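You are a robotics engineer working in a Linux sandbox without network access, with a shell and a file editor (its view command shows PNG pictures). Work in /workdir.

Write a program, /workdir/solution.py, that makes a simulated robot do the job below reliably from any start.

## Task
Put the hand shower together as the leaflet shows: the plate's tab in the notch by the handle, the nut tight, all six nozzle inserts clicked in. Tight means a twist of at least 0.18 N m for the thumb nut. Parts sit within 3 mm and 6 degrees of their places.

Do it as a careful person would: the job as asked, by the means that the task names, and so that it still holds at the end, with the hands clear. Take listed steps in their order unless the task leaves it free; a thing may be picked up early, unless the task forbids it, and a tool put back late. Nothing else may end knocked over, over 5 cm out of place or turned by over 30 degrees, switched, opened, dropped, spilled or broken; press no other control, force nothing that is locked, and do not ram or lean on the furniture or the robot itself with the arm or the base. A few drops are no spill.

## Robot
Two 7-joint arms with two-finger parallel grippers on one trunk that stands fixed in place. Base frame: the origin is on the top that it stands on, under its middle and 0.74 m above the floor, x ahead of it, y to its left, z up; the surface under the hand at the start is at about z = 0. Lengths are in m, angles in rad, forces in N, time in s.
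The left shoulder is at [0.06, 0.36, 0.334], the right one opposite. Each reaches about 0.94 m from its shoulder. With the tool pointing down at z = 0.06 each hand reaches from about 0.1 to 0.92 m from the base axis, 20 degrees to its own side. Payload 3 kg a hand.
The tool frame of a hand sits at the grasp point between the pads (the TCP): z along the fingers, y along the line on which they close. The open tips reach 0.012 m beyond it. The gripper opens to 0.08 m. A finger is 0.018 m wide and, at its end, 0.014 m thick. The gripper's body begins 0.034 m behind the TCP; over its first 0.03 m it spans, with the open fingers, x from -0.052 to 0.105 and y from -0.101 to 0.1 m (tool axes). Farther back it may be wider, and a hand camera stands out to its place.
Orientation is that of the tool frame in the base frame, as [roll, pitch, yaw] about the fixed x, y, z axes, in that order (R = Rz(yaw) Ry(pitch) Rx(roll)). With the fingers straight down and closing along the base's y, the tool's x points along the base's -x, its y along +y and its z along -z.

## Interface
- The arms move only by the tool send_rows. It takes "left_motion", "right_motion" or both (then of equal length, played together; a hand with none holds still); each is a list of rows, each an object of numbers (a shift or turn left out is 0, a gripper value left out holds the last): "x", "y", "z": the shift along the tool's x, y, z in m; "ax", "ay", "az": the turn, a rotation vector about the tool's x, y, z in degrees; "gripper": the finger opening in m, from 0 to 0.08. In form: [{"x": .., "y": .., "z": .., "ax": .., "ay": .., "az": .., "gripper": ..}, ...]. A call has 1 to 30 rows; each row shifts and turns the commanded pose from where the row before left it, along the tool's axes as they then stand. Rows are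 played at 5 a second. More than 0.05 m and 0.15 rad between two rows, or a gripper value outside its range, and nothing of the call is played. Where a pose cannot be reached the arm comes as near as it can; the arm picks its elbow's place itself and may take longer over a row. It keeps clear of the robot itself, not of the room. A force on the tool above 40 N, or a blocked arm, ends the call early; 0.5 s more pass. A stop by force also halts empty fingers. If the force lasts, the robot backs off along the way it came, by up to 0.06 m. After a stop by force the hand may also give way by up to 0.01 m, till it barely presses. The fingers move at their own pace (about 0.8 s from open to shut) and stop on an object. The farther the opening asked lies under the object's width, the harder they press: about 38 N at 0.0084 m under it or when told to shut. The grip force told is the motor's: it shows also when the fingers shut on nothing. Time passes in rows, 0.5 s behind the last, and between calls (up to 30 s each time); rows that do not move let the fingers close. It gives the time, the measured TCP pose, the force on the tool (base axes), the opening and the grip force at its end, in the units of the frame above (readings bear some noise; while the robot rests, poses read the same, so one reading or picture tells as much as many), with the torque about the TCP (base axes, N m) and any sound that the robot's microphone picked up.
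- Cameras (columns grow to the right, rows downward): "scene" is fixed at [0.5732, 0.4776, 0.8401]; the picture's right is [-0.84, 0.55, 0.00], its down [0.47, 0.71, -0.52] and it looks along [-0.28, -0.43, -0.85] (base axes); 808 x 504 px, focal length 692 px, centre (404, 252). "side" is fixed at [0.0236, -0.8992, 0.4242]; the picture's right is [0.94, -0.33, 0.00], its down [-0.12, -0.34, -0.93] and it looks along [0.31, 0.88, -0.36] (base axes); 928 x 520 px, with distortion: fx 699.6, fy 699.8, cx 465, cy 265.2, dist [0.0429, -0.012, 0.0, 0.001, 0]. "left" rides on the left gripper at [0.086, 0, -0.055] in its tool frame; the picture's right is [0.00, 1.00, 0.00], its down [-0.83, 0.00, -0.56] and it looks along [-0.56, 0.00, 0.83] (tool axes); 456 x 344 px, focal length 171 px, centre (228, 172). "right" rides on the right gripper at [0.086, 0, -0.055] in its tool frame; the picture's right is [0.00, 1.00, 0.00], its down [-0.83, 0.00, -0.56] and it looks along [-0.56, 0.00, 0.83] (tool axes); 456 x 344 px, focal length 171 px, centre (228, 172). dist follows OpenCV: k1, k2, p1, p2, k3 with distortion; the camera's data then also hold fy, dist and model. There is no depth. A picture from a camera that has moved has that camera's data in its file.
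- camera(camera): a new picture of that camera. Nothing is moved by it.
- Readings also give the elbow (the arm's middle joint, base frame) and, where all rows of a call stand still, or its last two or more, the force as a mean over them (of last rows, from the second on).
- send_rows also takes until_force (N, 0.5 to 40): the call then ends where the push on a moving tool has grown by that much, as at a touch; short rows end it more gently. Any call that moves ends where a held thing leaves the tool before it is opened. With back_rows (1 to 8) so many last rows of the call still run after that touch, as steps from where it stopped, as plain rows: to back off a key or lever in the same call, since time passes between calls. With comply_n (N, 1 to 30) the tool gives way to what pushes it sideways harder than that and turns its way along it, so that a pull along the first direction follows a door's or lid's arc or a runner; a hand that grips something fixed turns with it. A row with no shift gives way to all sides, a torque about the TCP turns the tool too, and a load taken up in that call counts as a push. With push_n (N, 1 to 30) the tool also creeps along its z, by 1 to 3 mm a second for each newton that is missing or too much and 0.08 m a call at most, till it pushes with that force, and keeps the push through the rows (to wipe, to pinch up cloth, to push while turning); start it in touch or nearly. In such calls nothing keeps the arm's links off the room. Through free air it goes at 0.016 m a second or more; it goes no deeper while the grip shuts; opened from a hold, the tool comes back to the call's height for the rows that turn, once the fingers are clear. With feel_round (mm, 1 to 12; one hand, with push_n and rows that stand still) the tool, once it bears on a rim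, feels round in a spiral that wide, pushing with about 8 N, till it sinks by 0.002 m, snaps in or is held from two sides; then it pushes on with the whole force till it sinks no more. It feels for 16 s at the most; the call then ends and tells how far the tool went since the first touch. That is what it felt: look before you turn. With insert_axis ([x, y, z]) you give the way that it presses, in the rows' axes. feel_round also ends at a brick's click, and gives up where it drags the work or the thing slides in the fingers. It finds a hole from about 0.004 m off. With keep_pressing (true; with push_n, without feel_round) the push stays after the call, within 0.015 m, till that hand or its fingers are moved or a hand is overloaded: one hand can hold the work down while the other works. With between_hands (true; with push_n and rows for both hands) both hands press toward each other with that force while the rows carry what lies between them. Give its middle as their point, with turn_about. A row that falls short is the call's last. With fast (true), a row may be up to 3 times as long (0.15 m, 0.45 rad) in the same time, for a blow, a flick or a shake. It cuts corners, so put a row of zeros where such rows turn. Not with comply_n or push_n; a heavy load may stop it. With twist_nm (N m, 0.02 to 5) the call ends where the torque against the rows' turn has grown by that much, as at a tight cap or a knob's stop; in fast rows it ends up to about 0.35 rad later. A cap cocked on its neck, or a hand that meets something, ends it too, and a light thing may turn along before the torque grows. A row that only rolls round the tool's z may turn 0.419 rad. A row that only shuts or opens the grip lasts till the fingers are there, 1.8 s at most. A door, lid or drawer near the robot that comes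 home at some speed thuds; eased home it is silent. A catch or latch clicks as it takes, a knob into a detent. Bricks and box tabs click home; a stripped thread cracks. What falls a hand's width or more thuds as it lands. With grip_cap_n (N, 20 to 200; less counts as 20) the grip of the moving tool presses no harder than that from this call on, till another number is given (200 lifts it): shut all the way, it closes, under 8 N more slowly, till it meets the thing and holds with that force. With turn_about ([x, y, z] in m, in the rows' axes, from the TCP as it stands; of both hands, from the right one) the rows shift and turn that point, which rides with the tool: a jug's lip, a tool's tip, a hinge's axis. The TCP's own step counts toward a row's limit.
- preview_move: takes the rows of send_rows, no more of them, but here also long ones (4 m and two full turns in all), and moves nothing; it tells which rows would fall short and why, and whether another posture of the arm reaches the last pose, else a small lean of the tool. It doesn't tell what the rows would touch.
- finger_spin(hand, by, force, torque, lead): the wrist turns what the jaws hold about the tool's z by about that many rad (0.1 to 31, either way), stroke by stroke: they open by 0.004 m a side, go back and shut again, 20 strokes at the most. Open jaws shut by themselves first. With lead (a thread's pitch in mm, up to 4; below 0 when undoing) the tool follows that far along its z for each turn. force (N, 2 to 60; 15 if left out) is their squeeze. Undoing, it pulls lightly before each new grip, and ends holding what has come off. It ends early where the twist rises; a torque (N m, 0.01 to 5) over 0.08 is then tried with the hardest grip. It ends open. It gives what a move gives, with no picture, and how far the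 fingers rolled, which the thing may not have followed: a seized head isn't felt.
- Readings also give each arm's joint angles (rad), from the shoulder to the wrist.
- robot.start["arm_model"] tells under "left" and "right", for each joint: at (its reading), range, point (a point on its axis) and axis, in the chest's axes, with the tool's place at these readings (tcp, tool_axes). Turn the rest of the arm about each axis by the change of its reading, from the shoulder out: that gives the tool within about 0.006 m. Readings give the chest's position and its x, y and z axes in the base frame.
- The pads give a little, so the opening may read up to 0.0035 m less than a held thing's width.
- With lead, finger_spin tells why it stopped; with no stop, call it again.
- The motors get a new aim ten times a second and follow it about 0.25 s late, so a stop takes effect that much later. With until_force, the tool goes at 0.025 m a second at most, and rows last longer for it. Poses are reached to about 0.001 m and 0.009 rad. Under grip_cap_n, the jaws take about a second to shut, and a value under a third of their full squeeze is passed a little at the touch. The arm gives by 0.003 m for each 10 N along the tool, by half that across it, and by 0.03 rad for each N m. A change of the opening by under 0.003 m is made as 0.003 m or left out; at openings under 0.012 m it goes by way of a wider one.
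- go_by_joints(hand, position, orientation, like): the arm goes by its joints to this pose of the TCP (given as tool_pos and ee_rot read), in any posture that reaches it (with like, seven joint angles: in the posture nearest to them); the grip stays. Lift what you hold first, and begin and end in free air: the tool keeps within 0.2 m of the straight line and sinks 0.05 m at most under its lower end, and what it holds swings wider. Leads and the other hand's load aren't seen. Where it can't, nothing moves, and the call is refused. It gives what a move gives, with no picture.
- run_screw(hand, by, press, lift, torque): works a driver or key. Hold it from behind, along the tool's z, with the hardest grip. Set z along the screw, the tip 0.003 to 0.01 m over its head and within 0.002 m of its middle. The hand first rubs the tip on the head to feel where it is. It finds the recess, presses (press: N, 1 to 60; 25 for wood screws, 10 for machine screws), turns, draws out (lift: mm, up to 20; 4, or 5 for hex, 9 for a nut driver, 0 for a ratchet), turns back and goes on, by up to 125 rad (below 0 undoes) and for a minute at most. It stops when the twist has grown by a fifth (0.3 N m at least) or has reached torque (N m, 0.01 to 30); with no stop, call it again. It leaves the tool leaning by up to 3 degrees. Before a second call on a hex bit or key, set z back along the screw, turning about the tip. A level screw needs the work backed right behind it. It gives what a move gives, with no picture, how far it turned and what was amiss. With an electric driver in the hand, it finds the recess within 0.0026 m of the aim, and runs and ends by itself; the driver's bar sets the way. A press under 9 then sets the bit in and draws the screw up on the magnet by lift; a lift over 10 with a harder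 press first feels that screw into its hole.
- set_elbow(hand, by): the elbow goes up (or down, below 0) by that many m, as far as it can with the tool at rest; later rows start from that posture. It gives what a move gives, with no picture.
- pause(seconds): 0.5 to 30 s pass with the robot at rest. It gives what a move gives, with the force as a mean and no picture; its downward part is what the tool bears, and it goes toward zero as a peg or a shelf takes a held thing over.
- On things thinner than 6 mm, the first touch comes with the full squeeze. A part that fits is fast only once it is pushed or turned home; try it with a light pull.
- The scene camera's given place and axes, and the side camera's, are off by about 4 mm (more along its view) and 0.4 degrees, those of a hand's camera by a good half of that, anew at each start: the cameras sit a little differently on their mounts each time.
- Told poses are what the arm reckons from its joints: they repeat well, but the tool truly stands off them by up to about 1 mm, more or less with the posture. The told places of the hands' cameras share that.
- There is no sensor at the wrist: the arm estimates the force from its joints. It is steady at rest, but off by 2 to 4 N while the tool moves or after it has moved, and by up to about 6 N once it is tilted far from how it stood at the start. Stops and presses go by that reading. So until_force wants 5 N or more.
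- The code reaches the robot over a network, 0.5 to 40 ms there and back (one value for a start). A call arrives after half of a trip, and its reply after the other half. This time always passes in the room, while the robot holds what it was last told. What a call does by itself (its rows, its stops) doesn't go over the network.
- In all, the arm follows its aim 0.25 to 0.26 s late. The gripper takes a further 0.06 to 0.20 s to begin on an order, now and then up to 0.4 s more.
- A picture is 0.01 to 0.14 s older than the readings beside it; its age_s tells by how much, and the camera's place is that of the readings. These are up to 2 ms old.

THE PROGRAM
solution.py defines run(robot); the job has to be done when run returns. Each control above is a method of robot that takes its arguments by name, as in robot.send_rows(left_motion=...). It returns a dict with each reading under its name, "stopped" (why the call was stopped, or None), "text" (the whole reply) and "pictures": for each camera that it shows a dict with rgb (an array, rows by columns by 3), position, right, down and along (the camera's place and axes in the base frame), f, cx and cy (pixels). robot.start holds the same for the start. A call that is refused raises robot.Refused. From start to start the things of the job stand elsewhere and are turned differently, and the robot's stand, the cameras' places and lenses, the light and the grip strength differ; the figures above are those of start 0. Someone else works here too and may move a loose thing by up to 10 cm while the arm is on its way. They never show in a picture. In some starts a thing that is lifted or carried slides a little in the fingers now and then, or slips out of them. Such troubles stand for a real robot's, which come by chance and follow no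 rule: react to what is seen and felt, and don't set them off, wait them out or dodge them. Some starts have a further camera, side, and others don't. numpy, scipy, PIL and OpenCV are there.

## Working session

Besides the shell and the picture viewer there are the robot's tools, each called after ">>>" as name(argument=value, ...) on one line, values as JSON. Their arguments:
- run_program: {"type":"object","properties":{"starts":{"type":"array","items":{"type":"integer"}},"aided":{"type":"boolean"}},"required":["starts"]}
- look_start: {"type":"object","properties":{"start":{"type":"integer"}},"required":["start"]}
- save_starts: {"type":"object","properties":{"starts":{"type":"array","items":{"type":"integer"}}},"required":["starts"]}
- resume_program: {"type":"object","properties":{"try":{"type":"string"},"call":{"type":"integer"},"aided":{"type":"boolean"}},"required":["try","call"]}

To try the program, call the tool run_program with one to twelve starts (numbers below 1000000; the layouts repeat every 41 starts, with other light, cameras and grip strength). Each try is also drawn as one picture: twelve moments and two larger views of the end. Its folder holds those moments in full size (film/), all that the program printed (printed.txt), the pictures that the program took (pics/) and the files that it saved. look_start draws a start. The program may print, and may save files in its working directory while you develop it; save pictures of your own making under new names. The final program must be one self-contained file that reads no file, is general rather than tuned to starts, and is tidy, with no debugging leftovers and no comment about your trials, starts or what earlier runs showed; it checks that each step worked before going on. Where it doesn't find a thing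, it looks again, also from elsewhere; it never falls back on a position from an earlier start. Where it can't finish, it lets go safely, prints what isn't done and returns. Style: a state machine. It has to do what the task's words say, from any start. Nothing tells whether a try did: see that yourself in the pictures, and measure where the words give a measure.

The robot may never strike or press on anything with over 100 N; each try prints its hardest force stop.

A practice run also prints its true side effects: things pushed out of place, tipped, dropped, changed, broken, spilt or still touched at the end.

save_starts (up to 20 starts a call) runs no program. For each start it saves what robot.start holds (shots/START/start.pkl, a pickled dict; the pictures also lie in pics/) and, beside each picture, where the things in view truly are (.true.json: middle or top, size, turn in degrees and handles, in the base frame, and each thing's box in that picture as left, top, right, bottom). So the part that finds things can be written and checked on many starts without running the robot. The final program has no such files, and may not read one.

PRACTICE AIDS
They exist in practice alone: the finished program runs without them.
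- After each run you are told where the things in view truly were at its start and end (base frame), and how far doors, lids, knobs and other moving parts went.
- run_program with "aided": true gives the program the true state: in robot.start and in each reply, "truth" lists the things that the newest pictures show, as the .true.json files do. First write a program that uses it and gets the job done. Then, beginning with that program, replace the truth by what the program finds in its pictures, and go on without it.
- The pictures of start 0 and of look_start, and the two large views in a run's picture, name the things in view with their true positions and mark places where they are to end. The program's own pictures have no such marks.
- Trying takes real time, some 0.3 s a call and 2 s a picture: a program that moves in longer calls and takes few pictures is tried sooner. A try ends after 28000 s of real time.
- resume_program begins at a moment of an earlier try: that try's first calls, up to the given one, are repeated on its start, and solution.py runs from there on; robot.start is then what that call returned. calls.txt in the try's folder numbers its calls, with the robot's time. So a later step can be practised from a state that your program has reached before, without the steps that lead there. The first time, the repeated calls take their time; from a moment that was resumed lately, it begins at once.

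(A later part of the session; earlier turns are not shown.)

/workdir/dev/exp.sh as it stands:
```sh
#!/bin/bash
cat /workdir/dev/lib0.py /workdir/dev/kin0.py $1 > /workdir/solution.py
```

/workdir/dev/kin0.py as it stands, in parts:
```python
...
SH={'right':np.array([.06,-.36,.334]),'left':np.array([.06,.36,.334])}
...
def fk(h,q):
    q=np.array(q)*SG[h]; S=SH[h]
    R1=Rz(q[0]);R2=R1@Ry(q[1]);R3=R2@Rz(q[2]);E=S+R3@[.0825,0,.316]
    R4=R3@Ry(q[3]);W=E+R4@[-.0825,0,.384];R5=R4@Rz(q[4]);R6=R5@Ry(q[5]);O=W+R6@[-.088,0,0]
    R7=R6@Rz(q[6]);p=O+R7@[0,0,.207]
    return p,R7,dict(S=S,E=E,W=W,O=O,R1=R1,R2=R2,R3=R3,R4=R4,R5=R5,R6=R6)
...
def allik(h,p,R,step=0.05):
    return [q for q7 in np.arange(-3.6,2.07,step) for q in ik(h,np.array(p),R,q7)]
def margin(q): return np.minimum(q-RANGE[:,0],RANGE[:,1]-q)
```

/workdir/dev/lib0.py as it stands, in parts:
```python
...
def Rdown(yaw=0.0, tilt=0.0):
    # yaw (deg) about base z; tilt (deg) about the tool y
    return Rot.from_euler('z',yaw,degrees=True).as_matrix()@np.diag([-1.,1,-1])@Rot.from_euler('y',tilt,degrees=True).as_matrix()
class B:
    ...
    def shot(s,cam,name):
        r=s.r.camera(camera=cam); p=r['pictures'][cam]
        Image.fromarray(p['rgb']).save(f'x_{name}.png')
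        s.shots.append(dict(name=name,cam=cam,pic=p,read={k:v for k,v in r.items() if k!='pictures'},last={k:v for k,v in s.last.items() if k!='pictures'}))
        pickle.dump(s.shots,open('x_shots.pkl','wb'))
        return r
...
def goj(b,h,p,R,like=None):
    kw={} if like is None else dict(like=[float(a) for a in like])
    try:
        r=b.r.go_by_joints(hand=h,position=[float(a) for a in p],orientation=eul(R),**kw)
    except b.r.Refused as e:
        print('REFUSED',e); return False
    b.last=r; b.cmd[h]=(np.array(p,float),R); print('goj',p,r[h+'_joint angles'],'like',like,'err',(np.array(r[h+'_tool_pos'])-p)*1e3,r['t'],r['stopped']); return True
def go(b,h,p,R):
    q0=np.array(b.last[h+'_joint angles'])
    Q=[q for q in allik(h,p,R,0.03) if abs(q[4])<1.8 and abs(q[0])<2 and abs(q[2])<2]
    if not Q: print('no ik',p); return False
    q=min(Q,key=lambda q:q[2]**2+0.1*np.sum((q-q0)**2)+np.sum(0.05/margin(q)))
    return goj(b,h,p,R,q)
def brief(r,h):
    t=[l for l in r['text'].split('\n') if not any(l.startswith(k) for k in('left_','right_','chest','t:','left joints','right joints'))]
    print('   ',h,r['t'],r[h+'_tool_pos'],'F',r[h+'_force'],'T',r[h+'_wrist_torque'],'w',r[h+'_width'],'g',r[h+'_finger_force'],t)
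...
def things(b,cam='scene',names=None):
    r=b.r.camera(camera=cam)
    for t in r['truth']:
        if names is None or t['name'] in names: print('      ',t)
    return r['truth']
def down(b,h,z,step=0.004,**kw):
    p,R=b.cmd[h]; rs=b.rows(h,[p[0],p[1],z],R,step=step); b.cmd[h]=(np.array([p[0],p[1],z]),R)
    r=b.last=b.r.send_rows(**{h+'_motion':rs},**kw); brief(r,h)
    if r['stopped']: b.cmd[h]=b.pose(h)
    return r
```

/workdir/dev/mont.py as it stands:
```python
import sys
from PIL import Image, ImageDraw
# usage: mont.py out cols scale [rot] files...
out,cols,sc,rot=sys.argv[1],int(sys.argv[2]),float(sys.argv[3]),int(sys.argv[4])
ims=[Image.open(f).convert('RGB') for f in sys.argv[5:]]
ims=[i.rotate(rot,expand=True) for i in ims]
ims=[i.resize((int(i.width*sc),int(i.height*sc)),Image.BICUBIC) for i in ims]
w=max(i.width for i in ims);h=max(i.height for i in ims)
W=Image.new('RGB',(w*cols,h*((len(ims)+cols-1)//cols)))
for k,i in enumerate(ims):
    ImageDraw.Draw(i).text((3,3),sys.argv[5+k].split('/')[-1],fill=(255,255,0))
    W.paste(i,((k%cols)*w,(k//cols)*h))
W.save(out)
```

```bash
cd /workdir; head -22 runs/009_start1/printed.txt | cut -c1-300; grep -n "goj\|REFUSED" runs/006_start13/printed.txt runs/007_start1/printed.txt | cut -c1-260; python dev/mont.py dev/m.png 3 1.2 0 runs/009_start1/x_{dragged,nut0,nut1,nut2,nut3}.png
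```

```text
    left 96.2 [0.2306, -0.188, 0.0553] F [-0.6, -0.6, -0.5] T [-0.07, 0.03, -0.1] w 0.0491 g 0.0 []
    left 97.4 [0.2306, -0.1879, 0.0553] F [-0.6, -0.5, -0.5] T [-0.09, 0.02, -0.09] w 0.0398 g 17.5 []
left to [ 0.27  -0.02   0.054] err mm [ 0.5 -0.9  1.1] deg [-0.05  0.03 -0.  ] F [0.2, -0.8, -0.4] w 0.0398 stop None t 100.9 []
    left 100.9 [0.2705, -0.0209, 0.0556] F [0.2, -0.8, -0.4] T [-0.15, 0.02, -0.09] w 0.0398 g 18.1 []
    left 101.8 [0.2705, -0.0209, 0.0556] F [0.4, -0.3, -0.4] T [-0.16, 0.03, -0.08] w 0.0499 g 0.0 []
    left 103.1 [0.2703, -0.0201, 0.1206] F [-0.8, 0.3, -1.0] T [-0.11, -0.04, -0.09] w 0.0499 g 0.1 []
       {'name': 'shower body', 'centre': [0.257, -0.094, 0.028], 'size': [0.258, 0.112, 0.056], 'yaw': -100.0, 'tilt': 0, 'foot_top_z': [0.0, 0.057]}
       {'name': 'flow disc', 'centre': [0.27, -0.022, 0.017], 'size': [0.054, 0.054, 0.009], 'yaw': -165.0, 'tilt': 0, 'foot_top_z': [0.012, 0.021]}
       {'name': 'rotor', 'centre': [0.27, -0.022, 0.027], 'size': [0.028, 0.028, 0.012], 'yaw': -156.0, 'tilt': 0, 'foot_top_z': [0.021, 0.033]}
       {'name': 'face plate', 'centre': [0.27, -0.025, 0.04], 'size': [0.119, 0.112, 0.019], 'yaw': -100.0, 'tilt': 0, 'foot_top_z': [0.03, 0.049]}
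       {'name': 'spray ring', 'centre': [0.27, -0.021, 0.044], 'size': [0.041, 0.041, 0.008], 'yaw': -115.0, 'tilt': 0, 'foot_top_z': [0.04, 0.048]}
       {'name': 'nozzle insert', 'centre': [0.349, -0.425, 0.015], 'size': [0.02, 0.02, 0.017], 'yaw': -90.0, 'tilt': 0, 'foot_top_z': [0.006, 0.023]}
       {'name': 'nozzle insert', 'centre': [0.349, -0.48, 0.015], 'size': [0.02, 0.02, 0.017], 'yaw': -90.0, 'tilt': 0, 'foot_top_z': [0.006, 0.023]}
       {'name': 'nozzle insert', 'centre': [0.349, -0.535, 0.015], 'size': [0.02, 0.02, 0.017], 'yaw': -90.0, 'tilt': 0, 'foot_top_z': [0.006, 0.023]}
       {'name': 'nozzle insert', 'centre': [0.401, -0.425, 0.015], 'size': [0.02, 0.02, 0.017], 'yaw': -90.0, 'tilt': 0, 'foot_top_z': [0.006, 0.023]}
       {'name': 'nozzle insert', 'centre': [0.401, -0.48, 0.015], 'size': [0.02, 0.02, 0.017], 'yaw': -90.0, 'tilt': 0, 'foot_top_z': [0.006, 0.023]}
       {'name': 'nozzle insert', 'centre': [0.401, -0.535, 0.015], 'size': [0.02, 0.02, 0.017], 'yaw': -90.0, 'tilt': 0, 'foot_top_z': [0.006, 0.023]}
       {'name': 'thumb nut', 'centre': [0.236, -0.49, 0.006], 'size': [0.034, 0.034, 0.012], 'yaw': -104.0, 'tilt': 0, 'foot_top_z': [0.0, 0.012]}
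       {'name': 'leaflet', 'centre': [0.567, -0.185, 0.133], 'size': [0.42, 0.193, 0.265], 'yaw': -93.0, 'tilt': 0, 'foot_top_z': [0.0, 0.265]}
goj [0.25, 0.5, 0.35] [-0.939, -1.127, 0.244, 2.857, 0.222, 1.408, 0.178] like [-0.972 -1.141  0.269  2.859  0.247  1.414  0.15 ] err [0.4 0.4 0.2] 109.1 None
goj [0.236, -0.49, 0.08] [0.15, 0.192, -0.97, 2.786, -2.573, -0.291, -0.735] like [ 0.115  0.188 -0.934  2.783 -2.585 -0.288 -0.72 ] err [0.  0.4 0.6] 113.2 None
    right 114.3 [0.2362, -0.4896, 0.0805] F [-1.3, -0.5, 1.3] T [0.29, -0.14, -0.05] w 0.0539 g 0.1 []
runs/006_start13/printed.txt:6:goj [-1.555, 0.236, 0.815, 2.642, 2.667, -0.374, 0.569] like [-1.563  0.24   0.833  2.645  2.64  -0.376  0.6  ] err [-0.225  0.172  0.3  ] 8.6 chest axes: [[1.0, 0.0, 0.0], [0.0, 1.0, 0.0], [0.0, 0.0, 1.0]]
runs/007_start1/printed.txt:3:REFUSED it found no way there; nothing moved
runs/007_start1/printed.txt:4:goj [0.36, -0.1, 0.3] [-0.403, -0.857, 1.496, 2.452, -0.36, 0.349, 1.58] like [-0.404 -0.844  1.494  2.45  -0.381  0.353  1.59 ] err [ 0.  -0.2  0.3] 6.8 None
runs/007_start1/printed.txt:5:goj [0.36, 0.0, 0.25] [0.627, -0.082, 0.241, 2.911, -0.031, -0.564, 0.04] like [ 0.677 -0.082  0.193  2.909 -0.023 -0.56   0.03 ] err [-0.1  0.3 -0.3] 9.7 None
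runs/007_start1/printed.txt:6:goj [0.36, 0.0, 0.25] [0.796, -0.126, 0.082, 2.445, 0.01, 0.819, 0.867] like [ 0.827 -0.123  0.048  2.442  0.008  0.823  0.87 ] err [-0.2 -0.1  0. ] 12.4 None
runs/007_start1/printed.txt:7:goj [0.3, 0.0, 0.25] [0.951, -0.23, 0.033, 2.559, 0.012, 0.81, -0.595] like [ 0.932 -0.229  0.051  2.556  0.016  0.815 -0.6  ] err [-0.3 -0.2 -0.1] 15.2 None
runs/007_start1/printed.txt:8:goj [0.25, 0.0, 0.2] [1.075, -0.201, 0.01, 2.683, 0.003, 0.654, -0.483] like [ 1.108 -0.198 -0.024  2.681 -0.008  0.659 -0.48 ] err [-0.1 -0.1  0.4] 16.3 None
runs/007_start1/printed.txt:9:goj [0.25, 0.0, 0.2] [1.019, -0.199, 0.068, 2.683, 0.021, 0.656, 1.072] like [ 1.064 -0.198  0.022  2.681  0.007  0.659  1.08 ] err [-0.1 -0.2  0. ] 19.1 None
runs/007_start1/printed.txt:10:goj [0.25, 0.0, 0.2] [1.511, -0.218, -0.443, 2.677, -0.154, 0.667, -3.512] like [ 1.536 -0.22  -0.47   2.678 -0.161  0.667 -3.51 ] err [-0.1 -0.3  0.4] 26.0 None
runs/007_start1/printed.txt:11:goj [0.22, 0.0, 0.15] [1.452, 0.03, -0.41, 2.543, 0.433, 0.911, -2.597] like [ 1.628  0.036 -0.588  2.538  0.442  0.918 -2.61 ] err [-0.6  0.4 -0.2] 28.1 None
runs/007_start1/printed.txt:12:goj [0.2, -0.1, 0.15] [1.222, 0.281, -0.016, 2.166, 0.236, 1.094, -2.786] like [ 1.236  0.281 -0.031  2.166  0.243  1.094 -2.79 ] err [-0.2 -0.6 -0.1] 29.7 None
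runs/007_start1/printed.txt:13:goj [0.22, -0.05, 0.15] [1.162, 0.017, 0.035, 2.602, 0.002, 0.52, -3.515] like [ 1.069  0.02   0.129  2.598 -0.005  0.524 -3.51 ] err [-0.2  0.7 -0.1] 31.6 None
runs/007_start1/printed.txt:14:goj [0.352, -0.022, 0.13] [0.052, 0.257, 0.826, 2.452, -0.37, 0.546, -3.534] like [ 0.065  0.25   0.814  2.455 -0.356  0.542 -3.54 ] err [ 0.1 -0.2 -0.5] 34.1 None
runs/007_start1/printed.txt:15:goj [0.352, -0.022, 0.04] [0.387, 0.473, 0.443, 2.403, -0.578, 0.361, -3.382] like [ 0.406  0.467  0.425  2.406 -0.56   0.357 -3.39 ] err [-0.5 -0.2 -0.4] 35.5 None
runs/007_start1/printed.txt:16:goj [0.352, -0.022, 0.13] [0.051, 0.251, 0.827, 2.456, -0.372, 0.541, -3.526] like [ 0.065  0.25   0.814  2.455 -0.356  0.542 -3.54 ] err [0.4 0.7 0.3] 36.9 None
runs/007_start1/printed.txt:17:goj [0.352, -0.022, 0.13] [0.911, 0.166, 0.007, 2.47, -0.005, 0.506, 1.445] like [ 0.926  0.166 -0.007  2.466  0.002  0.509  1.44 ] err [-0.5  0.5 -0.2] 44.3 None
runs/007_start1/printed.txt:18:goj [0.352, -0.022, 0.04] [0.953, 0.414, -0.028, 2.431, 0.049, 0.298, 1.403] like [ 0.957  0.413 -0.032  2.434  0.044  0.295  1.41 ] err [-0.2 -0.2 -0.2] 45.5 None
runs/007_start1/printed.txt:19:goj [0.352, -0.022, 0.13] [0.969, 0.166, -0.049, 2.466, 0.017, 0.508, 1.429] like [ 0.926  0.166 -0.007  2.466  0.002  0.509  1.44 ] err [0.2 0.1 0.1] 46.7 None
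runs/007_start1/printed.txt:20:goj [0.352, -0.022, 0.13] [0.93, 0.166, -0.012, 2.466, 0.01, 0.511, 0.386] like [ 0.938  0.166 -0.019  2.466  0.006  0.509  0.39 ] err [0.  0.2 0.3] 48.9 None
runs/007_start1/printed.txt:21:goj [0.352, -0.022, 0.04] [0.922, 0.415, -0.002, 2.431, 0.012, 0.298, 0.386] like [ 0.924  0.412 -0.005  2.434  0.006  0.295  0.39 ] err [ 0.  -0.5 -0.6] 50.0 None
runs/007_start1/printed.txt:22:goj [0.352, -0.022, 0.13] [0.915, 0.166, 0.003, 2.466, 0.003, 0.508, 0.393] like [ 0.938  0.166 -0.019  2.466  0.006  0.509  0.39 ] err [ 0.   0.3 -0.2] 51.3 None
runs/007_start1/printed.txt:23:goj [0.352, -0.022, 0.13] [0.859, 0.166, 0.058, 2.466, -0.023, 0.508, -0.634] like [ 0.95   0.166 -0.03   2.466  0.01   0.509 -0.66 ] err [-0.1 -0.3 -0.2] 53.4 None
runs/007_start1/printed.txt:24:goj [0.352, -0.022, 0.04] [0.906, 0.412, 0.009, 2.435, -0.019, 0.297, -0.635] like [ 0.89   0.413  0.023  2.434 -0.031  0.295 -0.63 ] err [ 0.2 -0.1  0.2] 54.5 None
runs/007_start1/printed.txt:25:goj [0.352, -0.022, 0.13] [0.888, 0.166, 0.03, 2.468, -0.014, 0.506, -0.637] like [ 0.95   0.166 -0.03   2.466  0.01   0.509 -0.66 ] err [-0.2 -0.6  0.4] 55.8 None
runs/007_start1/printed.txt:26:goj [0.231, -0.188, 0.13] [1.269, 0.375, 0.0, 2.135, -0.003, 0.63, -0.297] like [ 1.262  0.375  0.006  2.134 -0.004  0.633 -0.3  ] err [ 0.3  0.1 -0.5] 57.8 None
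runs/007_start1/printed.txt:27:goj [0.231, -0.188, 0.075] [1.262, 0.494, 0.007, 2.126, -0.01, 0.522, -0.291] like [ 1.264  0.494  0.004  2.124 -0.004  0.524 -0.3  ] err [-0.2  0.1  0.1] 59.5 None
runs/007_start1/printed.txt:28:goj [0.231, -0.188, 0.13] [1.251, 0.374, 0.017, 2.135, -0.014, 0.632, -0.288] like [ 1.262  0.375  0.006  2.134 -0.004  0.633 -0.3  ] err [ 0.4 -0.3  0.4] 60.5 None
runs/007_start1/printed.txt:29:goj [0.231, -0.188, 0.13] [1.311, 0.374, -0.04, 2.136, 0.021, 0.632, 0.737] like [ 1.327  0.375 -0.058  2.134  0.036  0.633  0.72 ] err [-0.3  0.6  0. ] 62.6 None
runs/007_start1/printed.txt:30:goj [0.231, -0.188, 0.075] [1.267, 0.494, 0.002, 2.122, -0.007, 0.525, 0.752] like [ 1.26   0.494  0.008  2.124 -0.008  0.524  0.75 ] err [-0.1 -0.2 -0.1] 63.6 None
runs/007_start1/printed.txt:31:goj [0.231, -0.188, 0.13] [1.262, 0.374, 0.007, 2.136, -0.01, 0.632, 0.754] like [ 1.256  0.375  0.012  2.134 -0.008  0.633  0.75 ] err [0.1 0.1 0.5] 64.6 None
runs/007_start1/printed.txt:32:goj [0.231, -0.188, 0.13] [1.417, 0.38, -0.148, 2.131, 0.093, 0.639, 1.731] like [ 1.391  0.378 -0.122  2.134  0.076  0.634  1.74 ] err [-0.5 -0.2 -0.5] 66.7 None
runs/007_start1/printed.txt:33:goj [0.231, -0.188, 0.075] [1.398, 0.497, -0.124, 2.121, 0.117, 0.532, 1.712] like [ 1.4    0.498 -0.126  2.122  0.119  0.528  1.71 ] err [-0.2 -0.3  0.5] 67.6 None
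runs/007_start1/printed.txt:34:goj [0.231, -0.188, 0.13] [1.408, 0.379, -0.141, 2.131, 0.087, 0.639, 1.731] like [ 1.391  0.378 -0.122  2.134  0.076  0.634  1.74 ] err [ 0.2 -0.3  0.3] 68.6 None
runs/007_start1/printed.txt:35:goj [0.231, -0.188, 0.13] [0.935, 0.396, 0.332, 2.133, -0.211, 0.641, -3.302] like [ 1.003  0.389  0.265  2.132 -0.167  0.64  -3.33 ] err [ 0.2  0.2 -0.2] 76.1 None
runs/007_start1/printed.txt:36:goj [0.231, -0.188, 0.075] [1.033, 0.508, 0.225, 2.121, -0.215, 0.532, -3.297] like [ 1.085  0.502  0.175  2.121 -0.166  0.531 -3.33 ] err [-0.8 -0.2 -0.5] 77.0 None
runs/007_start1/printed.txt:37:goj [0.231, -0.188, 0.13] [0.99, 0.389, 0.278, 2.135, -0.175, 0.635, -3.325] like [ 1.071  0.382  0.196  2.133 -0.123  0.637 -3.36 ] err [ 0.1  0.1 -0.3] 78.1 None
runs/007_start1/printed.txt:38:goj [0.109, -0.134, 0.13] [1.279, 0.206, 0.187, 2.412, -0.08, 0.529, -3.011] like [ 1.34   0.202  0.127  2.413 -0.05   0.528 -3.03 ] err [-0.7  0.1 -0.4] 79.2 None
runs/007_start1/printed.txt:39:goj [0.109, -0.134, 0.025] [1.304, 0.485, 0.134, 2.367, -0.218, 0.3, -2.908] like [ 1.369  0.483  0.082  2.369 -0.132  0.294 -2.97 ] err [-0.1  0.5  0.2] 80.4 None
runs/007_start1/printed.txt:40:goj [0.109, -0.134, 0.13] [1.492, 0.201, -0.019, 2.414, 0.007, 0.524, -3.072] like [ 1.45   0.201  0.021  2.413 -0.008  0.528 -3.06 ] err [-0.3 -0.1 -0.3] 81.8 None
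runs/007_start1/printed.txt:41:goj [0.137, -0.061, 0.13] [1.269, 0.047, 0.119, 2.642, -0.017, 0.454, -2.782] like [ 1.272  0.047  0.115  2.64  -0.012  0.455 -2.79 ] err [-0.3  0.5 -0.2] 82.9 None
runs/007_start1/printed.txt:42:goj [0.137, -0.061, 0.025] [1.346, 0.382, 0.031, 2.59, -0.056, 0.171, -2.756] like [ 1.328  0.382  0.042  2.591 -0.093  0.17  -2.73 ] err [-0.6  0.  -0.4] 84.1 None
runs/007_start1/printed.txt:43:goj [0.137, -0.061, 0.13] [1.281, 0.047, 0.108, 2.641, -0.005, 0.454, -2.793] like [ 1.272  0.047  0.115  2.64  -0.012  0.455 -2.79 ] err [-0.6  0.   0.2] 85.5 None
runs/007_start1/printed.txt:44:goj [0.186, 0.015, 0.13] [1.199, -0.099, 0.024, 2.834, 0.002, 0.403, -3.492] like [ 1.284 -0.099 -0.068  2.832 -0.017  0.409 -3.48 ] err [-0.4 -0.1 -0.3] 87.2 None
runs/007_start1/printed.txt:45:goj [0.186, 0.015, 0.025] [0.983, 0.319, 0.124, 2.749, -0.492, 0.091, -3.126] like [ 1.019  0.314  0.1    2.759 -0.419  0.076 -3.18 ] err [-0.3 -0.6 -0.3] 88.6 None
runs/007_start1/printed.txt:46:goj [0.186, 0.015, 0.13] [1.192, -0.099, 0.03, 2.834, 0.014, 0.405, -3.499] like [ 1.284 -0.099 -0.068  2.832 -0.017  0.409 -3.48 ] err [-0.1  0.1 -0.3] 90.1 None
runs/007_start1/printed.txt:47:goj [0.186, 0.015, 0.13] [1.066, -0.099, 0.164, 2.831, 0.038, 0.41, 1.19] like [ 1.109 -0.099  0.118  2.831  0.029  0.409  1.2  ] err [ 0.2 -0.1 -0.1] 97.1 None
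runs/007_start1/printed.txt:48:goj [0.186, 0.015, 0.025] [1.244, 0.307, -0.012, 2.772, 0.054, 0.065, 1.178] like [ 1.251  0.307 -0.014  2.775  0.068  0.06   1.17 ] err [ 0.6 -0.1 -0.1] 98.5 None
runs/007_start1/printed.txt:49:goj [0.186, 0.015, 0.13] [1.272, -0.099, -0.056, 2.831, -0.016, 0.41, 1.23] like [ 1.271 -0.099 -0.054  2.832 -0.013  0.409  1.23 ] err [-0.1  0.3  0.1] 100.0 None
runs/007_start1/printed.txt:50:goj [0.35, 0.2, 0.2] [0.55, -0.445, -0.054, 2.909, -0.037, 0.677, 0.527] like [ 0.567 -0.446 -0.073  2.91  -0.05   0.677  0.54 ] err [0.1 0.2 0. ] 101.9 None
runs/007_start1/printed.txt:51:goj [0.38, -0.48, 0.15] [-0.318, -0.243, -0.045, 2.908, -0.028, 0.475, -0.344] like [-0.362 -0.241  0.003  2.907  0.002  0.476 -0.36 ] err [0.1 0.5 0. ] 103.3 None
runs/007_start1/printed.txt:52:goj [0.38, -0.48, 0.1] [-0.312, -0.042, -0.051, 2.904, -0.016, 0.278, -0.344] like [-0.369 -0.044  0.011  2.906  0.002  0.28  -0.36 ] err [ 0.3 -0.2 -0.4] 104.4 None
runs/007_start1/printed.txt:53:goj [0.38, -0.48, 0.04] [-0.326, 0.215, -0.023, 2.866, 0.037, 0.061, -0.38] like [-0.335  0.214 -0.012  2.866  0.043  0.062 -0.39 ] err [-0.2 -0.3  0. ] 105.5 None
runs/007_start1/printed.txt:54:goj [0.38, -0.48, 0.1] [-0.297, -0.045, -0.065, 2.906, -0.019, 0.279, -0.339] like [-0.369 -0.044  0.011  2.906  0.002  0.28  -0.36 ] err [0.1 0.3 0.2] 106.8 None
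runs/007_start1/printed.txt:55:goj [0.38, -0.48, 0.1] [-0.363, -0.042, 0.005, 2.904, 0.0, 0.279, 1.04] like [-0.251 -0.044 -0.113  2.906 -0.018  0.28   1.05 ] err [ 0.4 -0.1 -0.2] 109.4 None
runs/007_start1/printed.txt:56:goj [0.38, -0.48, 0.04] [-0.298, 0.216, -0.031, 2.862, 0.112, 0.063, 0.956] like [-0.299  0.215 -0.031  2.865  0.107  0.062  0.96 ] err [ 0.5 -0.2 -0.3] 110.6 None
runs/007_start1/printed.txt:57:goj [0.38, -0.48, 0.1] [-0.232, -0.045, -0.133, 2.908, -0.023, 0.279, 1.054] like [-0.251 -0.044 -0.113  2.906 -0.018  0.28   1.05 ] err [-0.3  0.   0.3] 111.9 None
runs/007_start1/printed.txt:58:goj [0.32, -0.52, 0.04] [-0.192, 0.194, -0.15, 2.916, 0.805, 0.044, 0.253] like [-0.177  0.196 -0.163  2.916  0.791  0.044  0.27 ] err [-0.5 -0.4  0.7] 113.7 None
runs/007_start1/printed.txt:59:goj [0.32, -0.52, 0.1] [0.037, -0.154, -0.705, 3.005, -0.375, 0.271, 0.045] like [ 0.05  -0.158 -0.724  3.004 -0.392  0.275  0.06 ] err [-0.1  0.  -0.3] 116.1 None
runs/007_start1/printed.txt:60:goj [0.32, -0.52, 0.04] [-0.834, 0.19, 0.094, 2.932, -0.681, 0.024, 0.291] like [-0.878  0.192  0.128  2.924 -0.734  0.036  0.33 ] err [-0.2  0.2  0. ] 118.4 None
```

View /workdir/dev/m.png

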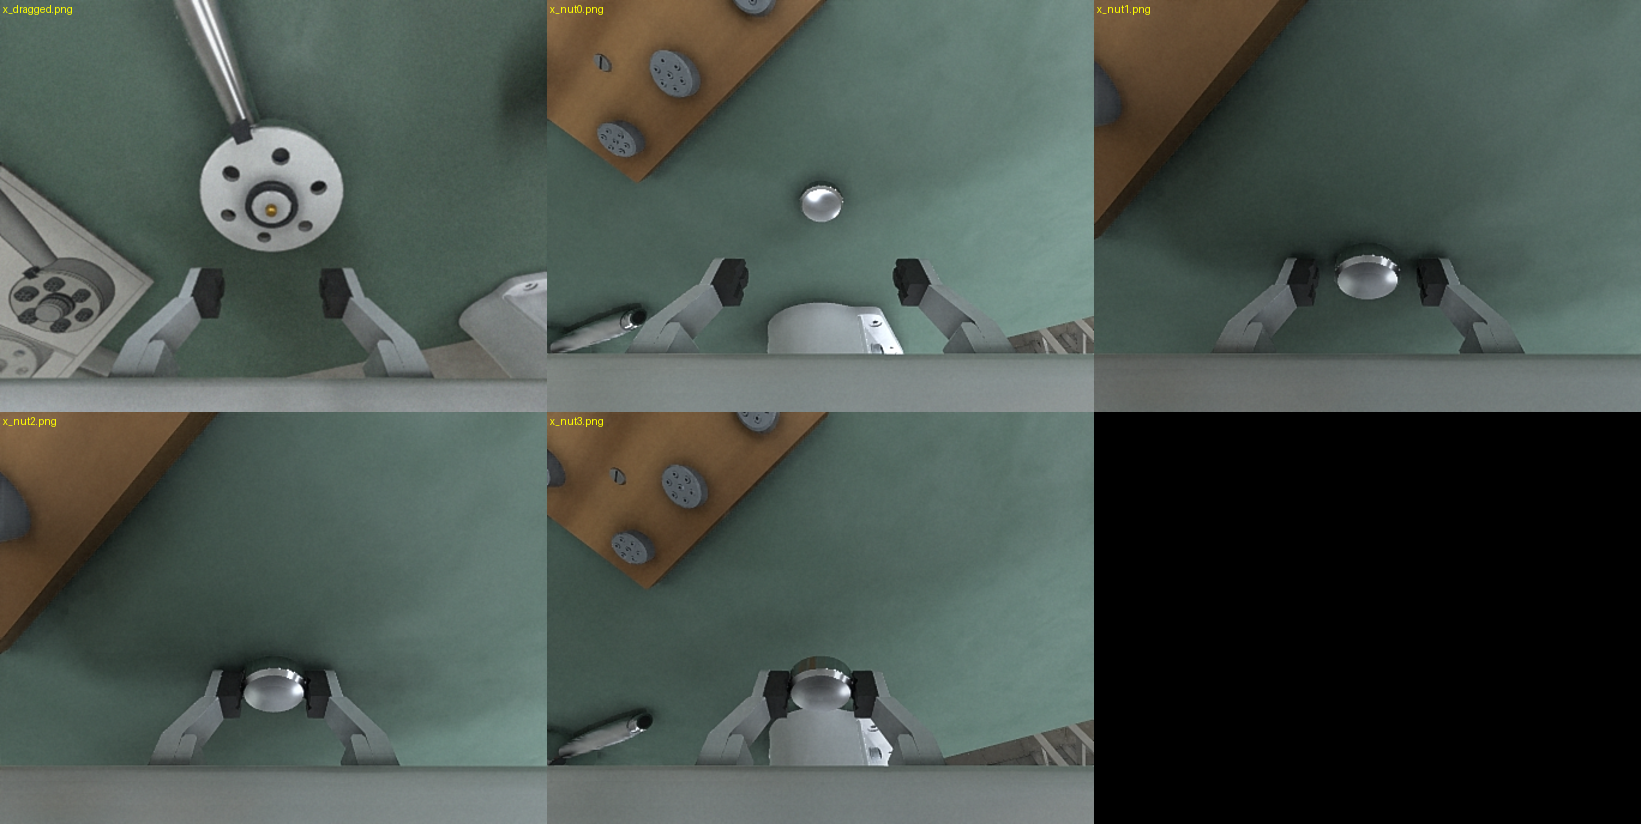

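View /workdir/runs/009_start1/film.png

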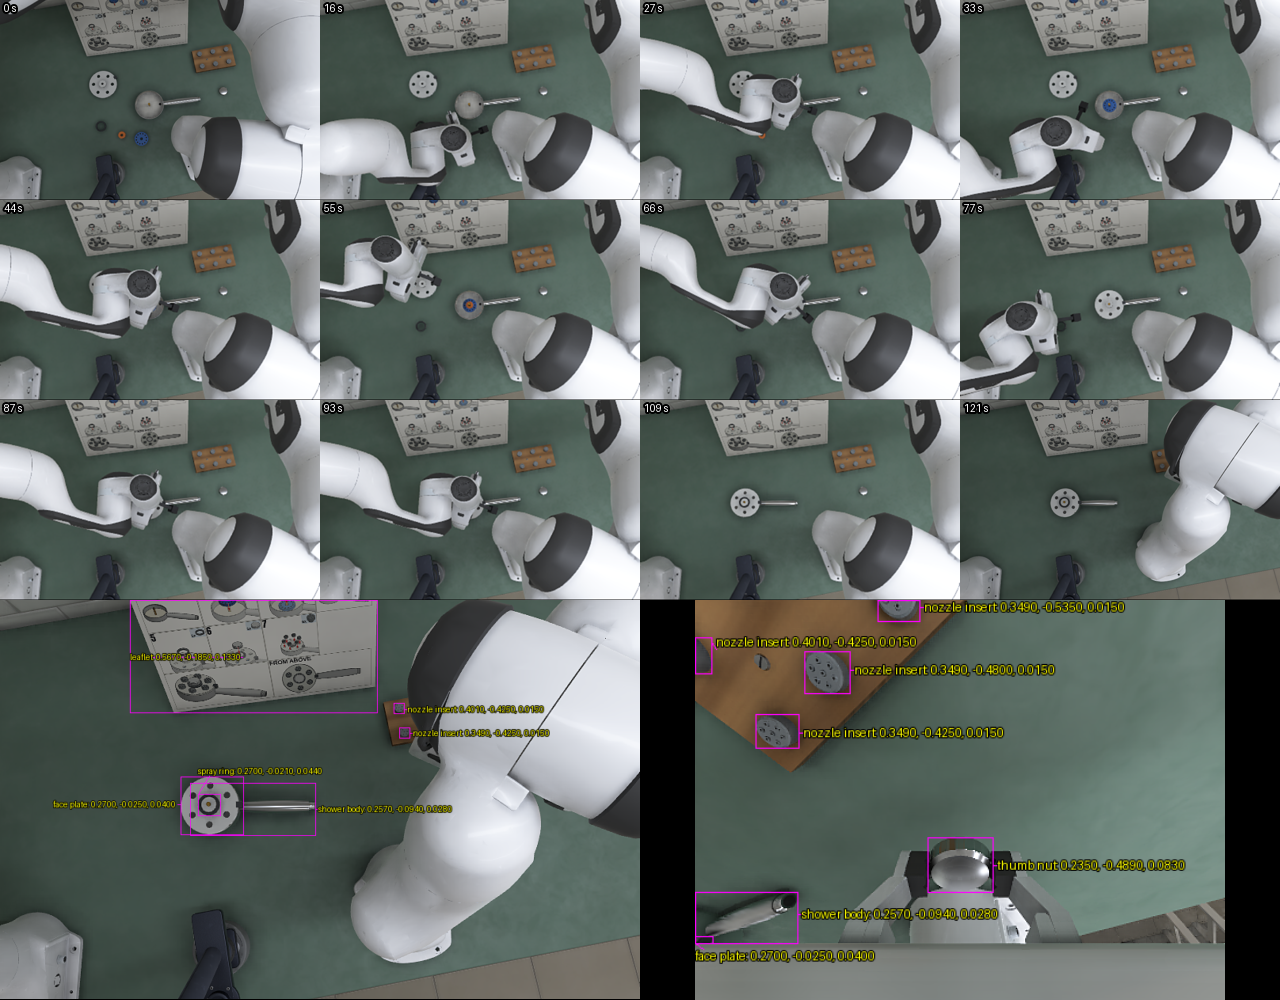

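```bash
cd /workdir/dev; cat > t5.py <<'E'
from lib0 import *
from kin0 import *
def pick(h,p,R,q0):
    Q=[q for q in allik(h,p,R,0.03) if abs(q[4])<1.8 and abs(q[0])<2 and abs(q[2])<2]
    return min(Q,key=lambda q:q[2]**2+0.1*np.sum((q-q0)**2)+np.sum(0.05/margin(q)))
def show(h,a,b):
    print(a,b)
    for t in np.linspace(0,1,9):
        q=a+(b-a)*t;p,R,F=fk(h,q);print('  ',p,R[:,2],R[:,0],F['W'],np.linalg.norm(p[:2]-SH[h][:2]).round(3))
q0=np.array([0.15, 0.16, -0.97, 2.786, -2.573, -0.291, -0.735])
show('right',q0,pick('right',[.3,-.2,.2],Rdown(0),q0))
show('right',q0,pick('right',[.27,-.02,.12],Rdown(50),q0))
show('right',q0,pick('right',[.35,-.65,.3],Rdown(0),q0))
E
python t5.py; cat ../runs/009_start1/calls.txt | tail -25 | cut -c1-200
```

```text
[ 0.15   0.16  -0.97   2.786 -2.573 -0.291 -0.735] [ 1.291 -0.838 -0.88   2.982 -0.785  0.946  1.14 ]
   [ 0.243 -0.488  0.085] [ 0.029  0.004 -1.   ] [ 0.81  -0.586  0.021] [ 0.256 -0.575  0.293] 0.224
   [ 0.316 -0.466  0.097] [ 0.209 -0.077 -0.975] [ 0.571 -0.8    0.186] [ 0.284 -0.537  0.308] 0.277
   [ 0.373 -0.435  0.118] [ 0.34  -0.13  -0.931] [ 0.251 -0.942  0.223] [ 0.303 -0.495  0.323] 0.322
   [ 0.41  -0.399  0.142] [ 0.415 -0.16  -0.896] [-0.088 -0.987  0.135] [ 0.314 -0.453  0.339] 0.352
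   [ 0.426 -0.36   0.164] [ 0.435 -0.166 -0.885] [-0.398 -0.917 -0.023] [ 0.317 -0.411  0.354] 0.366
   [ 0.423 -0.319  0.18 ] [ 0.402 -0.148 -0.904] [-0.652 -0.74  -0.169] [ 0.312 -0.372  0.368] 0.365
   [ 0.4   -0.277  0.189] [ 0.318 -0.107 -0.942] [-0.841 -0.491 -0.228] [ 0.3   -0.336  0.382] 0.35
   [ 0.359 -0.236  0.195] [ 0.183 -0.052 -0.982] [-0.959 -0.228 -0.167] [ 0.284 -0.305  0.395] 0.323
   [ 0.3 -0.2  0.2] [-0.  0. -1.] [-1. -0. -0.] [ 0.263 -0.28   0.407] 0.288
[ 0.15   0.16  -0.97   2.786 -2.573 -0.291 -0.735] [ 0.802  0.013  0.214  2.73  -0.007  0.398  0.15 ]
   [ 0.243 -0.488  0.085] [ 0.029  0.004 -1.   ] [ 0.81  -0.586  0.021] [ 0.256 -0.575  0.293] 0.224
   [ 0.321 -0.444  0.083] [ 0.142 -0.027 -0.989] [ 0.672 -0.731  0.117] [ 0.302 -0.526  0.292] 0.274
   [ 0.381 -0.388  0.087] [ 0.226 -0.046 -0.973] [ 0.497 -0.853  0.156] [ 0.336 -0.466  0.293] 0.322
   [ 0.42  -0.324  0.095] [ 0.276 -0.054 -0.96 ] [ 0.301 -0.943  0.14 ] [ 0.355 -0.4    0.296] 0.362
   [ 0.436 -0.256  0.103] [ 0.29  -0.054 -0.955] [ 0.095 -0.992  0.085] [ 0.36  -0.331  0.3  ] 0.39
   [ 0.428 -0.188  0.11 ] [ 0.27  -0.046 -0.962] [-0.11  -0.994  0.016] [ 0.348 -0.263  0.306] 0.407
   [ 0.397 -0.123  0.115] [ 0.213 -0.032 -0.977] [-0.308 -0.951 -0.036] [ 0.32  -0.198  0.313] 0.412
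   [ 0.344 -0.066  0.118] [ 0.122 -0.015 -0.992] [-0.489 -0.871 -0.047] [ 0.278 -0.141  0.32 ] 0.409
   [ 0.27 -0.02  0.12] [ 0.  0. -1.] [-0.643 -0.766 -0.   ] [ 0.224 -0.095  0.327] 0.4
[ 0.15   0.16  -0.97   2.786 -2.573 -0.291 -0.735] [-0.516 -0.393 -0.261  2.555 -0.12   0.97  -0.69 ]
   [ 0.243 -0.488  0.085] [ 0.029  0.004 -1.   ] [ 0.81  -0.586  0.021] [ 0.256 -0.575  0.293] 0.224
   [ 0.314 -0.525  0.095] [ 0.188 -0.149 -0.971] [ 0.573 -0.786  0.231] [ 0.266 -0.581  0.308] 0.303
   [ 0.364 -0.573  0.121] [ 0.247 -0.312 -0.918] [ 0.25  -0.894  0.371] [ 0.275 -0.586  0.327] 0.372
   [ 0.39  -0.623  0.155] [ 0.213 -0.442 -0.871] [-0.104 -0.897  0.43 ] [ 0.283 -0.591  0.35 ] 0.422
   [ 0.392 -0.666  0.19 ] [ 0.119 -0.504 -0.855] [-0.434 -0.801  0.412] [ 0.287 -0.596  0.376] 0.451
   [ 0.38  -0.691  0.222] [ 0.012 -0.481 -0.877] [-0.699 -0.631  0.337] [ 0.29  -0.599  0.406] 0.46
   [ 0.363 -0.697  0.249] [-0.062 -0.375 -0.925] [-0.879 -0.419  0.228] [ 0.289 -0.601  0.438] 0.453
   [ 0.351 -0.682  0.273] [-0.069 -0.205 -0.976] [-0.974 -0.2    0.11 ] [ 0.287 -0.599  0.472] 0.434
   [ 0.35 -0.65  0.3 ] [-0.  0. -1.] [-1.  0.  0.] [ 0.282 -0.594  0.507] 0.41
80 92.6 s send_rows
81 93.8 s send_rows
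82 93.8 s camera
83 93.9 s camera
84 96.2 s send_rows
85 97.4 s send_rows
86 100.9 s send_rows
87 101.8 s send_rows
88 103.1 s send_rows
89 103.2 s camera
90 103.3 s camera
91 109.1 s go_by_joints
92 113.2 s go_by_joints
93 113.2 s camera
94 114.3 s send_rows
95 117.5 s send_rows
96 117.5 s camera
97 119.2 s send_rows
98 119.2 s camera
99 120.8 s send_rows
100 120.8 s camera
101 121.0 s camera
102 121.0 s camera
103 121.2 s camera
104 121.4 s camera
```

```bash
cd /workdir; cat > dev/e2.py <<'E'
def run(robot):
    b=B(robot); h='right'
    for p,yaw in (([.33,-.56,.15],0),([.35,-.65,.3],0),([.33,-.56,.1],90)):
        if go(b,h,p,Rdown(yaw)): break
    go(b,h,[0.3,-0.2,0.2],Rdown(0)); b.shot(h,'nut4')
    go(b,h,[0.2695,-0.0215,0.12],Rdown(50)); b.shot(h,'nut5')
    down(b,h,.078,.02); b.shot(h,'nut6')
    things(b,h,['thumb nut','spray ring'])
    down(b,h,.055,.002,until_force=6); b.shot(h,'nut7')
    things(b,h,['thumb nut','spray ring'])
    for k in range(4):
        r=b.last=robot.finger_spin(hand=h,by=6.3,force=15,torque=0.25,lead=1.25); brief(r,h); print(r['right_joint angles'],list(r))
        b.shot(h,'spin%d'%k)
        things(b,h,['thumb nut','shower body'])
E
dev/exp.sh dev/e2.py
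```

```text
(no output)
```

>>> resume_program(try="009_start1", call=100, aided=true)

```text
start 1: the program ran to its end; ended at 150 s after 25 calls; force stops 0; side effects: none; picture: runs/010_start1/film.png
truly, at the start (base frame, m): shower body middle [0.227, -0.261, 0.028], turned -93.0 degrees; flow disc middle [0.109, -0.134, 0.005], turned -118.0 degrees; rotor middle [0.137, -0.061, 0.006], turned -59.0 degrees; face plate middle [0.352, -0.022, 0.01], turned -70.0 degrees; spray ring middle [0.186, 0.015, 0.004], turned -86.0 degrees; nozzle insert middle [0.349, -0.425, 0.015], turned -90.0 degrees; nozzle insert middle [0.349, -0.48, 0.015], turned -90.0 degrees; nozzle insert middle [0.349, -0.535, 0.015], turned -90.0 degrees; nozzle insert middle [0.401, -0.425, 0.015], turned -90.0 degrees; nozzle insert middle [0.401, -0.48, 0.015], turned -90.0 degrees; nozzle insert middle [0.401, -0.535, 0.015], turned -90.0 degrees; thumb nut middle [0.236, -0.49, 0.006], turned -104.0 degrees; leaflet middle [0.567, -0.185, 0.133], turned -93.0 degrees
truly, at the end (base frame, m): shower body middle [0.257, -0.094, 0.028], turned -100.0 degrees; flow disc middle [0.27, -0.022, 0.017], turned -165.0 degrees; face plate middle [0.27, -0.025, 0.04], turned -100.0 degrees; spray ring middle [0.27, -0.021, 0.044], turned -115.0 degrees; nozzle insert middle [0.349, -0.425, 0.015], turned -90.0 degrees; nozzle insert middle [0.349, -0.48, 0.015], turned -90.0 degrees; nozzle insert middle [0.349, -0.535, 0.015], turned -90.0 degrees; nozzle insert middle [0.401, -0.425, 0.015], turned -90.0 degrees; nozzle insert middle [0.401, -0.48, 0.015], turned -90.0 degrees; nozzle insert middle [0.401, -0.535, 0.015], turned -90.0 degrees; thumb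 nut middle [0.236, -0.489, 0.006], turned -104.0 degrees; leaflet middle [0.567, -0.185, 0.133], turned -93.0 degrees
int angles', 'left_elbow', 'right_tool_pos', 'right_ee_rot', 'right_force', 'right_mean force', 'right_wrist_torque', 'right_width', 'right_finger_force', 'right_joint angles', 'right_elbow', 'chest position', 'chest axes', 'fingers rolled', 'strokes', 'truth', 'pictures']
       {'name': 'shower body', 'centre': [0.257, -0.094, 0.028], 'size': [0.258, 0.112, 0.056], 'yaw': -100.0, 'tilt': 0, 'foot_top_z': [0.0, 0.057]}
       {'name': 'thumb nut', 'centre': [0.236, -0.489, 0.006], 'size': [0.034, 0.034, 0.012], 'yaw': -104.0, 'tilt': 0, 'foot_top_z': [0.0, 0.012]}
    right 147.5 [0.236, -0.49, 0.0525] F [-1.1, -1.9, 0.7] T [0.14, -0.14, -0.06] w 0.0009 g 0.0 ['fingers rolled: 0.0', 'strokes: 0', 'stopped: the jaws are shut, and hold nothing']
[-0.503, 0.234, -0.225, 2.733, -2.869, -0.182, -2.457] ['stopped', 'text', 't', 'left_tool_pos', 'left_ee_rot', 'left_force', 'left_mean force', 'left_wrist_torque', 'left_width', 'left_finger_force', 'left_joint angles', 'left_elbow', 'right_tool_pos', 'right_ee_rot', 'right_force', 'right_mean force', 'right_wrist_torque', 'right_width', 'right_finger_force', 'right_joint angles', 'right_elbow', 'chest position', 'chest axes', 'fingers rolled', 'strokes', 'truth', 'pictures']
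       {'name': 'shower body', 'centre': [0.257, -0.094, 0.028], 'size': [0.258, 0.112, 0.056], 'yaw': -100.0, 'tilt': 0, 'foot_top_z': [0.0, 0.057]}
       {'name': 'thumb nut', 'centre': [0.236, -0.489, 0.006], 'size': [0.034, 0.034, 0.012], 'yaw': -104.0, 'tilt': 0, 'foot_top_z': [0.0, 0.012]}
    right 149.7 [0.236, -0.49, 0.0525] F [-1.1, -1.9, 0.7] T [0.14, -0.14, -0.06] w 0.0009 g 0.1 ['fingers rolled: 0.0', 'strokes: 0', 'stopped: the jaws are shut, and hold nothing']
[-0.503, 0.234, -0.225, 2.733, -2.869, -0.182, -2.457] ['stopped', 'text', 't', 'left_tool_pos', 'left_ee_rot', 'left_force', 'left_mean force', 'left_wrist_torque', 'left_width', 'left_finger_force', 'left_joint angles', 'left_elbow', 'right_tool_pos', 'right_ee_rot', 'right_force', 'right_mean force', 'right_wrist_torque', 'right_width', 'right_finger_force', 'right_joint angles', 'right_elbow', 'chest position', 'chest axes', 'fingers rolled', 'strokes', 'truth', 'pictures']
       {'name': 'shower body', 'centre': [0.257, -0.094, 0.028], 'size': [0.258, 0.112, 0.056], 'yaw': -100.0, 'tilt': 0, 'foot_top_z': [0.0, 0.057]}
       {'name': 'thumb nut', 'centre': [0.236, -0.489, 0.006], 'size': [0.034, 0.034, 0.012], 'yaw': -104.0, 'tilt': 0, 'foot_top_z': [0.0, 0.012]}
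```

```bash
cd /workdir; head -16 runs/010_start1/printed.txt | cut -c1-330; tail -26 runs/010_start1/calls.txt
```

```text
REFUSED it found no way there; nothing moved
REFUSED it found no way there; nothing moved
REFUSED it found no way there; nothing moved
REFUSED it found no way there; nothing moved
REFUSED it found no way there; nothing moved
    right 122.1 [0.2362, -0.49, 0.078] F [-2.1, -0.7, 0.8] T [0.05, -0.21, -0.03] w 0.0332 g 18.1 []
       {'name': 'spray ring', 'centre': [0.27, -0.021, 0.044], 'size': [0.041, 0.041, 0.008], 'yaw': -115.0, 'tilt': 0, 'foot_top_z': [0.04, 0.048]}
       {'name': 'thumb nut', 'centre': [0.236, -0.489, 0.071], 'size': [0.034, 0.034, 0.012], 'yaw': -104.0, 'tilt': 0, 'foot_top_z': [0.064, 0.077]}
    right 125.2 [0.2355, -0.4902, 0.0552] F [-1.1, -0.2, 0.3] T [0.05, -0.13, -0.07] w 0.0332 g 17.7 []
       {'name': 'spray ring', 'centre': [0.27, -0.021, 0.044], 'size': [0.041, 0.041, 0.008], 'yaw': -115.0, 'tilt': 0, 'foot_top_z': [0.04, 0.048]}
       {'name': 'thumb nut', 'centre': [0.236, -0.489, 0.047], 'size': [0.034, 0.034, 0.012], 'yaw': -104.0, 'tilt': 0, 'foot_top_z': [0.041, 0.054]}
    right 143.0 [0.236, -0.49, 0.0525] F [-1.0, -1.8, 0.7] T [0.13, -0.12, -0.05] w 0.0009 g 0.0 ['fingers rolled: 0.0', 'strokes: 0', 'stopped: the grip shut on nothing']
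[-0.503, 0.234, -0.225, 2.733, -2.869, -0.182, -2.457] ['stopped', 'text', 't', 'left_tool_pos', 'left_ee_rot', 'left_force', 'left_mean force', 'left_wrist_torque', 'left_width', 'left_finger_force', 'left_joint angles', 'left_elbow', 'right_tool_pos', 'right_ee_rot', 'right_force', 'right_mean force', 'right_wrist_torque', 'ri
       {'name': 'shower body', 'centre': [0.257, -0.094, 0.028], 'size': [0.258, 0.112, 0.056], 'yaw': -100.0, 'tilt': 0, 'foot_top_z': [0.0, 0.057]}
       {'name': 'thumb nut', 'centre': [0.236, -0.489, 0.006], 'size': [0.034, 0.034, 0.012], 'yaw': -104.0, 'tilt': 0, 'foot_top_z': [0.0, 0.012]}
    right 145.2 [0.236, -0.49, 0.0525] F [-1.1, -1.9, 0.8] T [0.14, -0.13, -0.05] w 0.0009 g 0.0 ['fingers rolled: 0.0', 'strokes: 0', 'stopped: the jaws are shut, and hold nothing']
95 117.5 s send_rows
96 117.5 s camera
97 119.2 s send_rows
98 119.2 s camera
99 120.8 s send_rows
100 120.8 s camera
101 121.0 s camera
102 121.2 s camera
103 122.1 s send_rows
104 122.1 s camera
105 122.3 s camera
106 125.2 s send_rows
107 125.2 s camera
108 125.4 s camera
109 143.0 s finger_spin
110 143.0 s camera
111 143.2 s camera
112 145.2 s finger_spin
113 145.3 s camera
114 145.4 s camera
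115 147.5 s finger_spin
116 147.5 s camera
117 147.7 s camera
118 149.7 s finger_spin
119 149.7 s camera
120 149.9 s camera
```

```bash
cd /workdir; cat > dev/e3.py <<'E'
def goq(b,h,q):
    p,R,_=fk(h,q); return goj(b,h,p,R,q)
def run(robot):
    b=B(robot); h='right'
    q0=np.array(b.last['right_joint angles']); print(q0)
    q1=np.array([-0.516,-0.393,-0.261,2.555,-0.12,0.97,-0.69])
    for t in (0.05,.1,.2,.3,.5,.75,1):
        print(t); 
        if not goq(b,h,q0+(q1-q0)*t): 
            p,R,_=fk(h,q0+(q1-q0)*t); goj(b,h,p,R)
    print('back'); goq(b,h,q0)
    print('again'); goq(b,h,q1)
E
dev/exp.sh dev/e3.py
```

```text
(no output)
```

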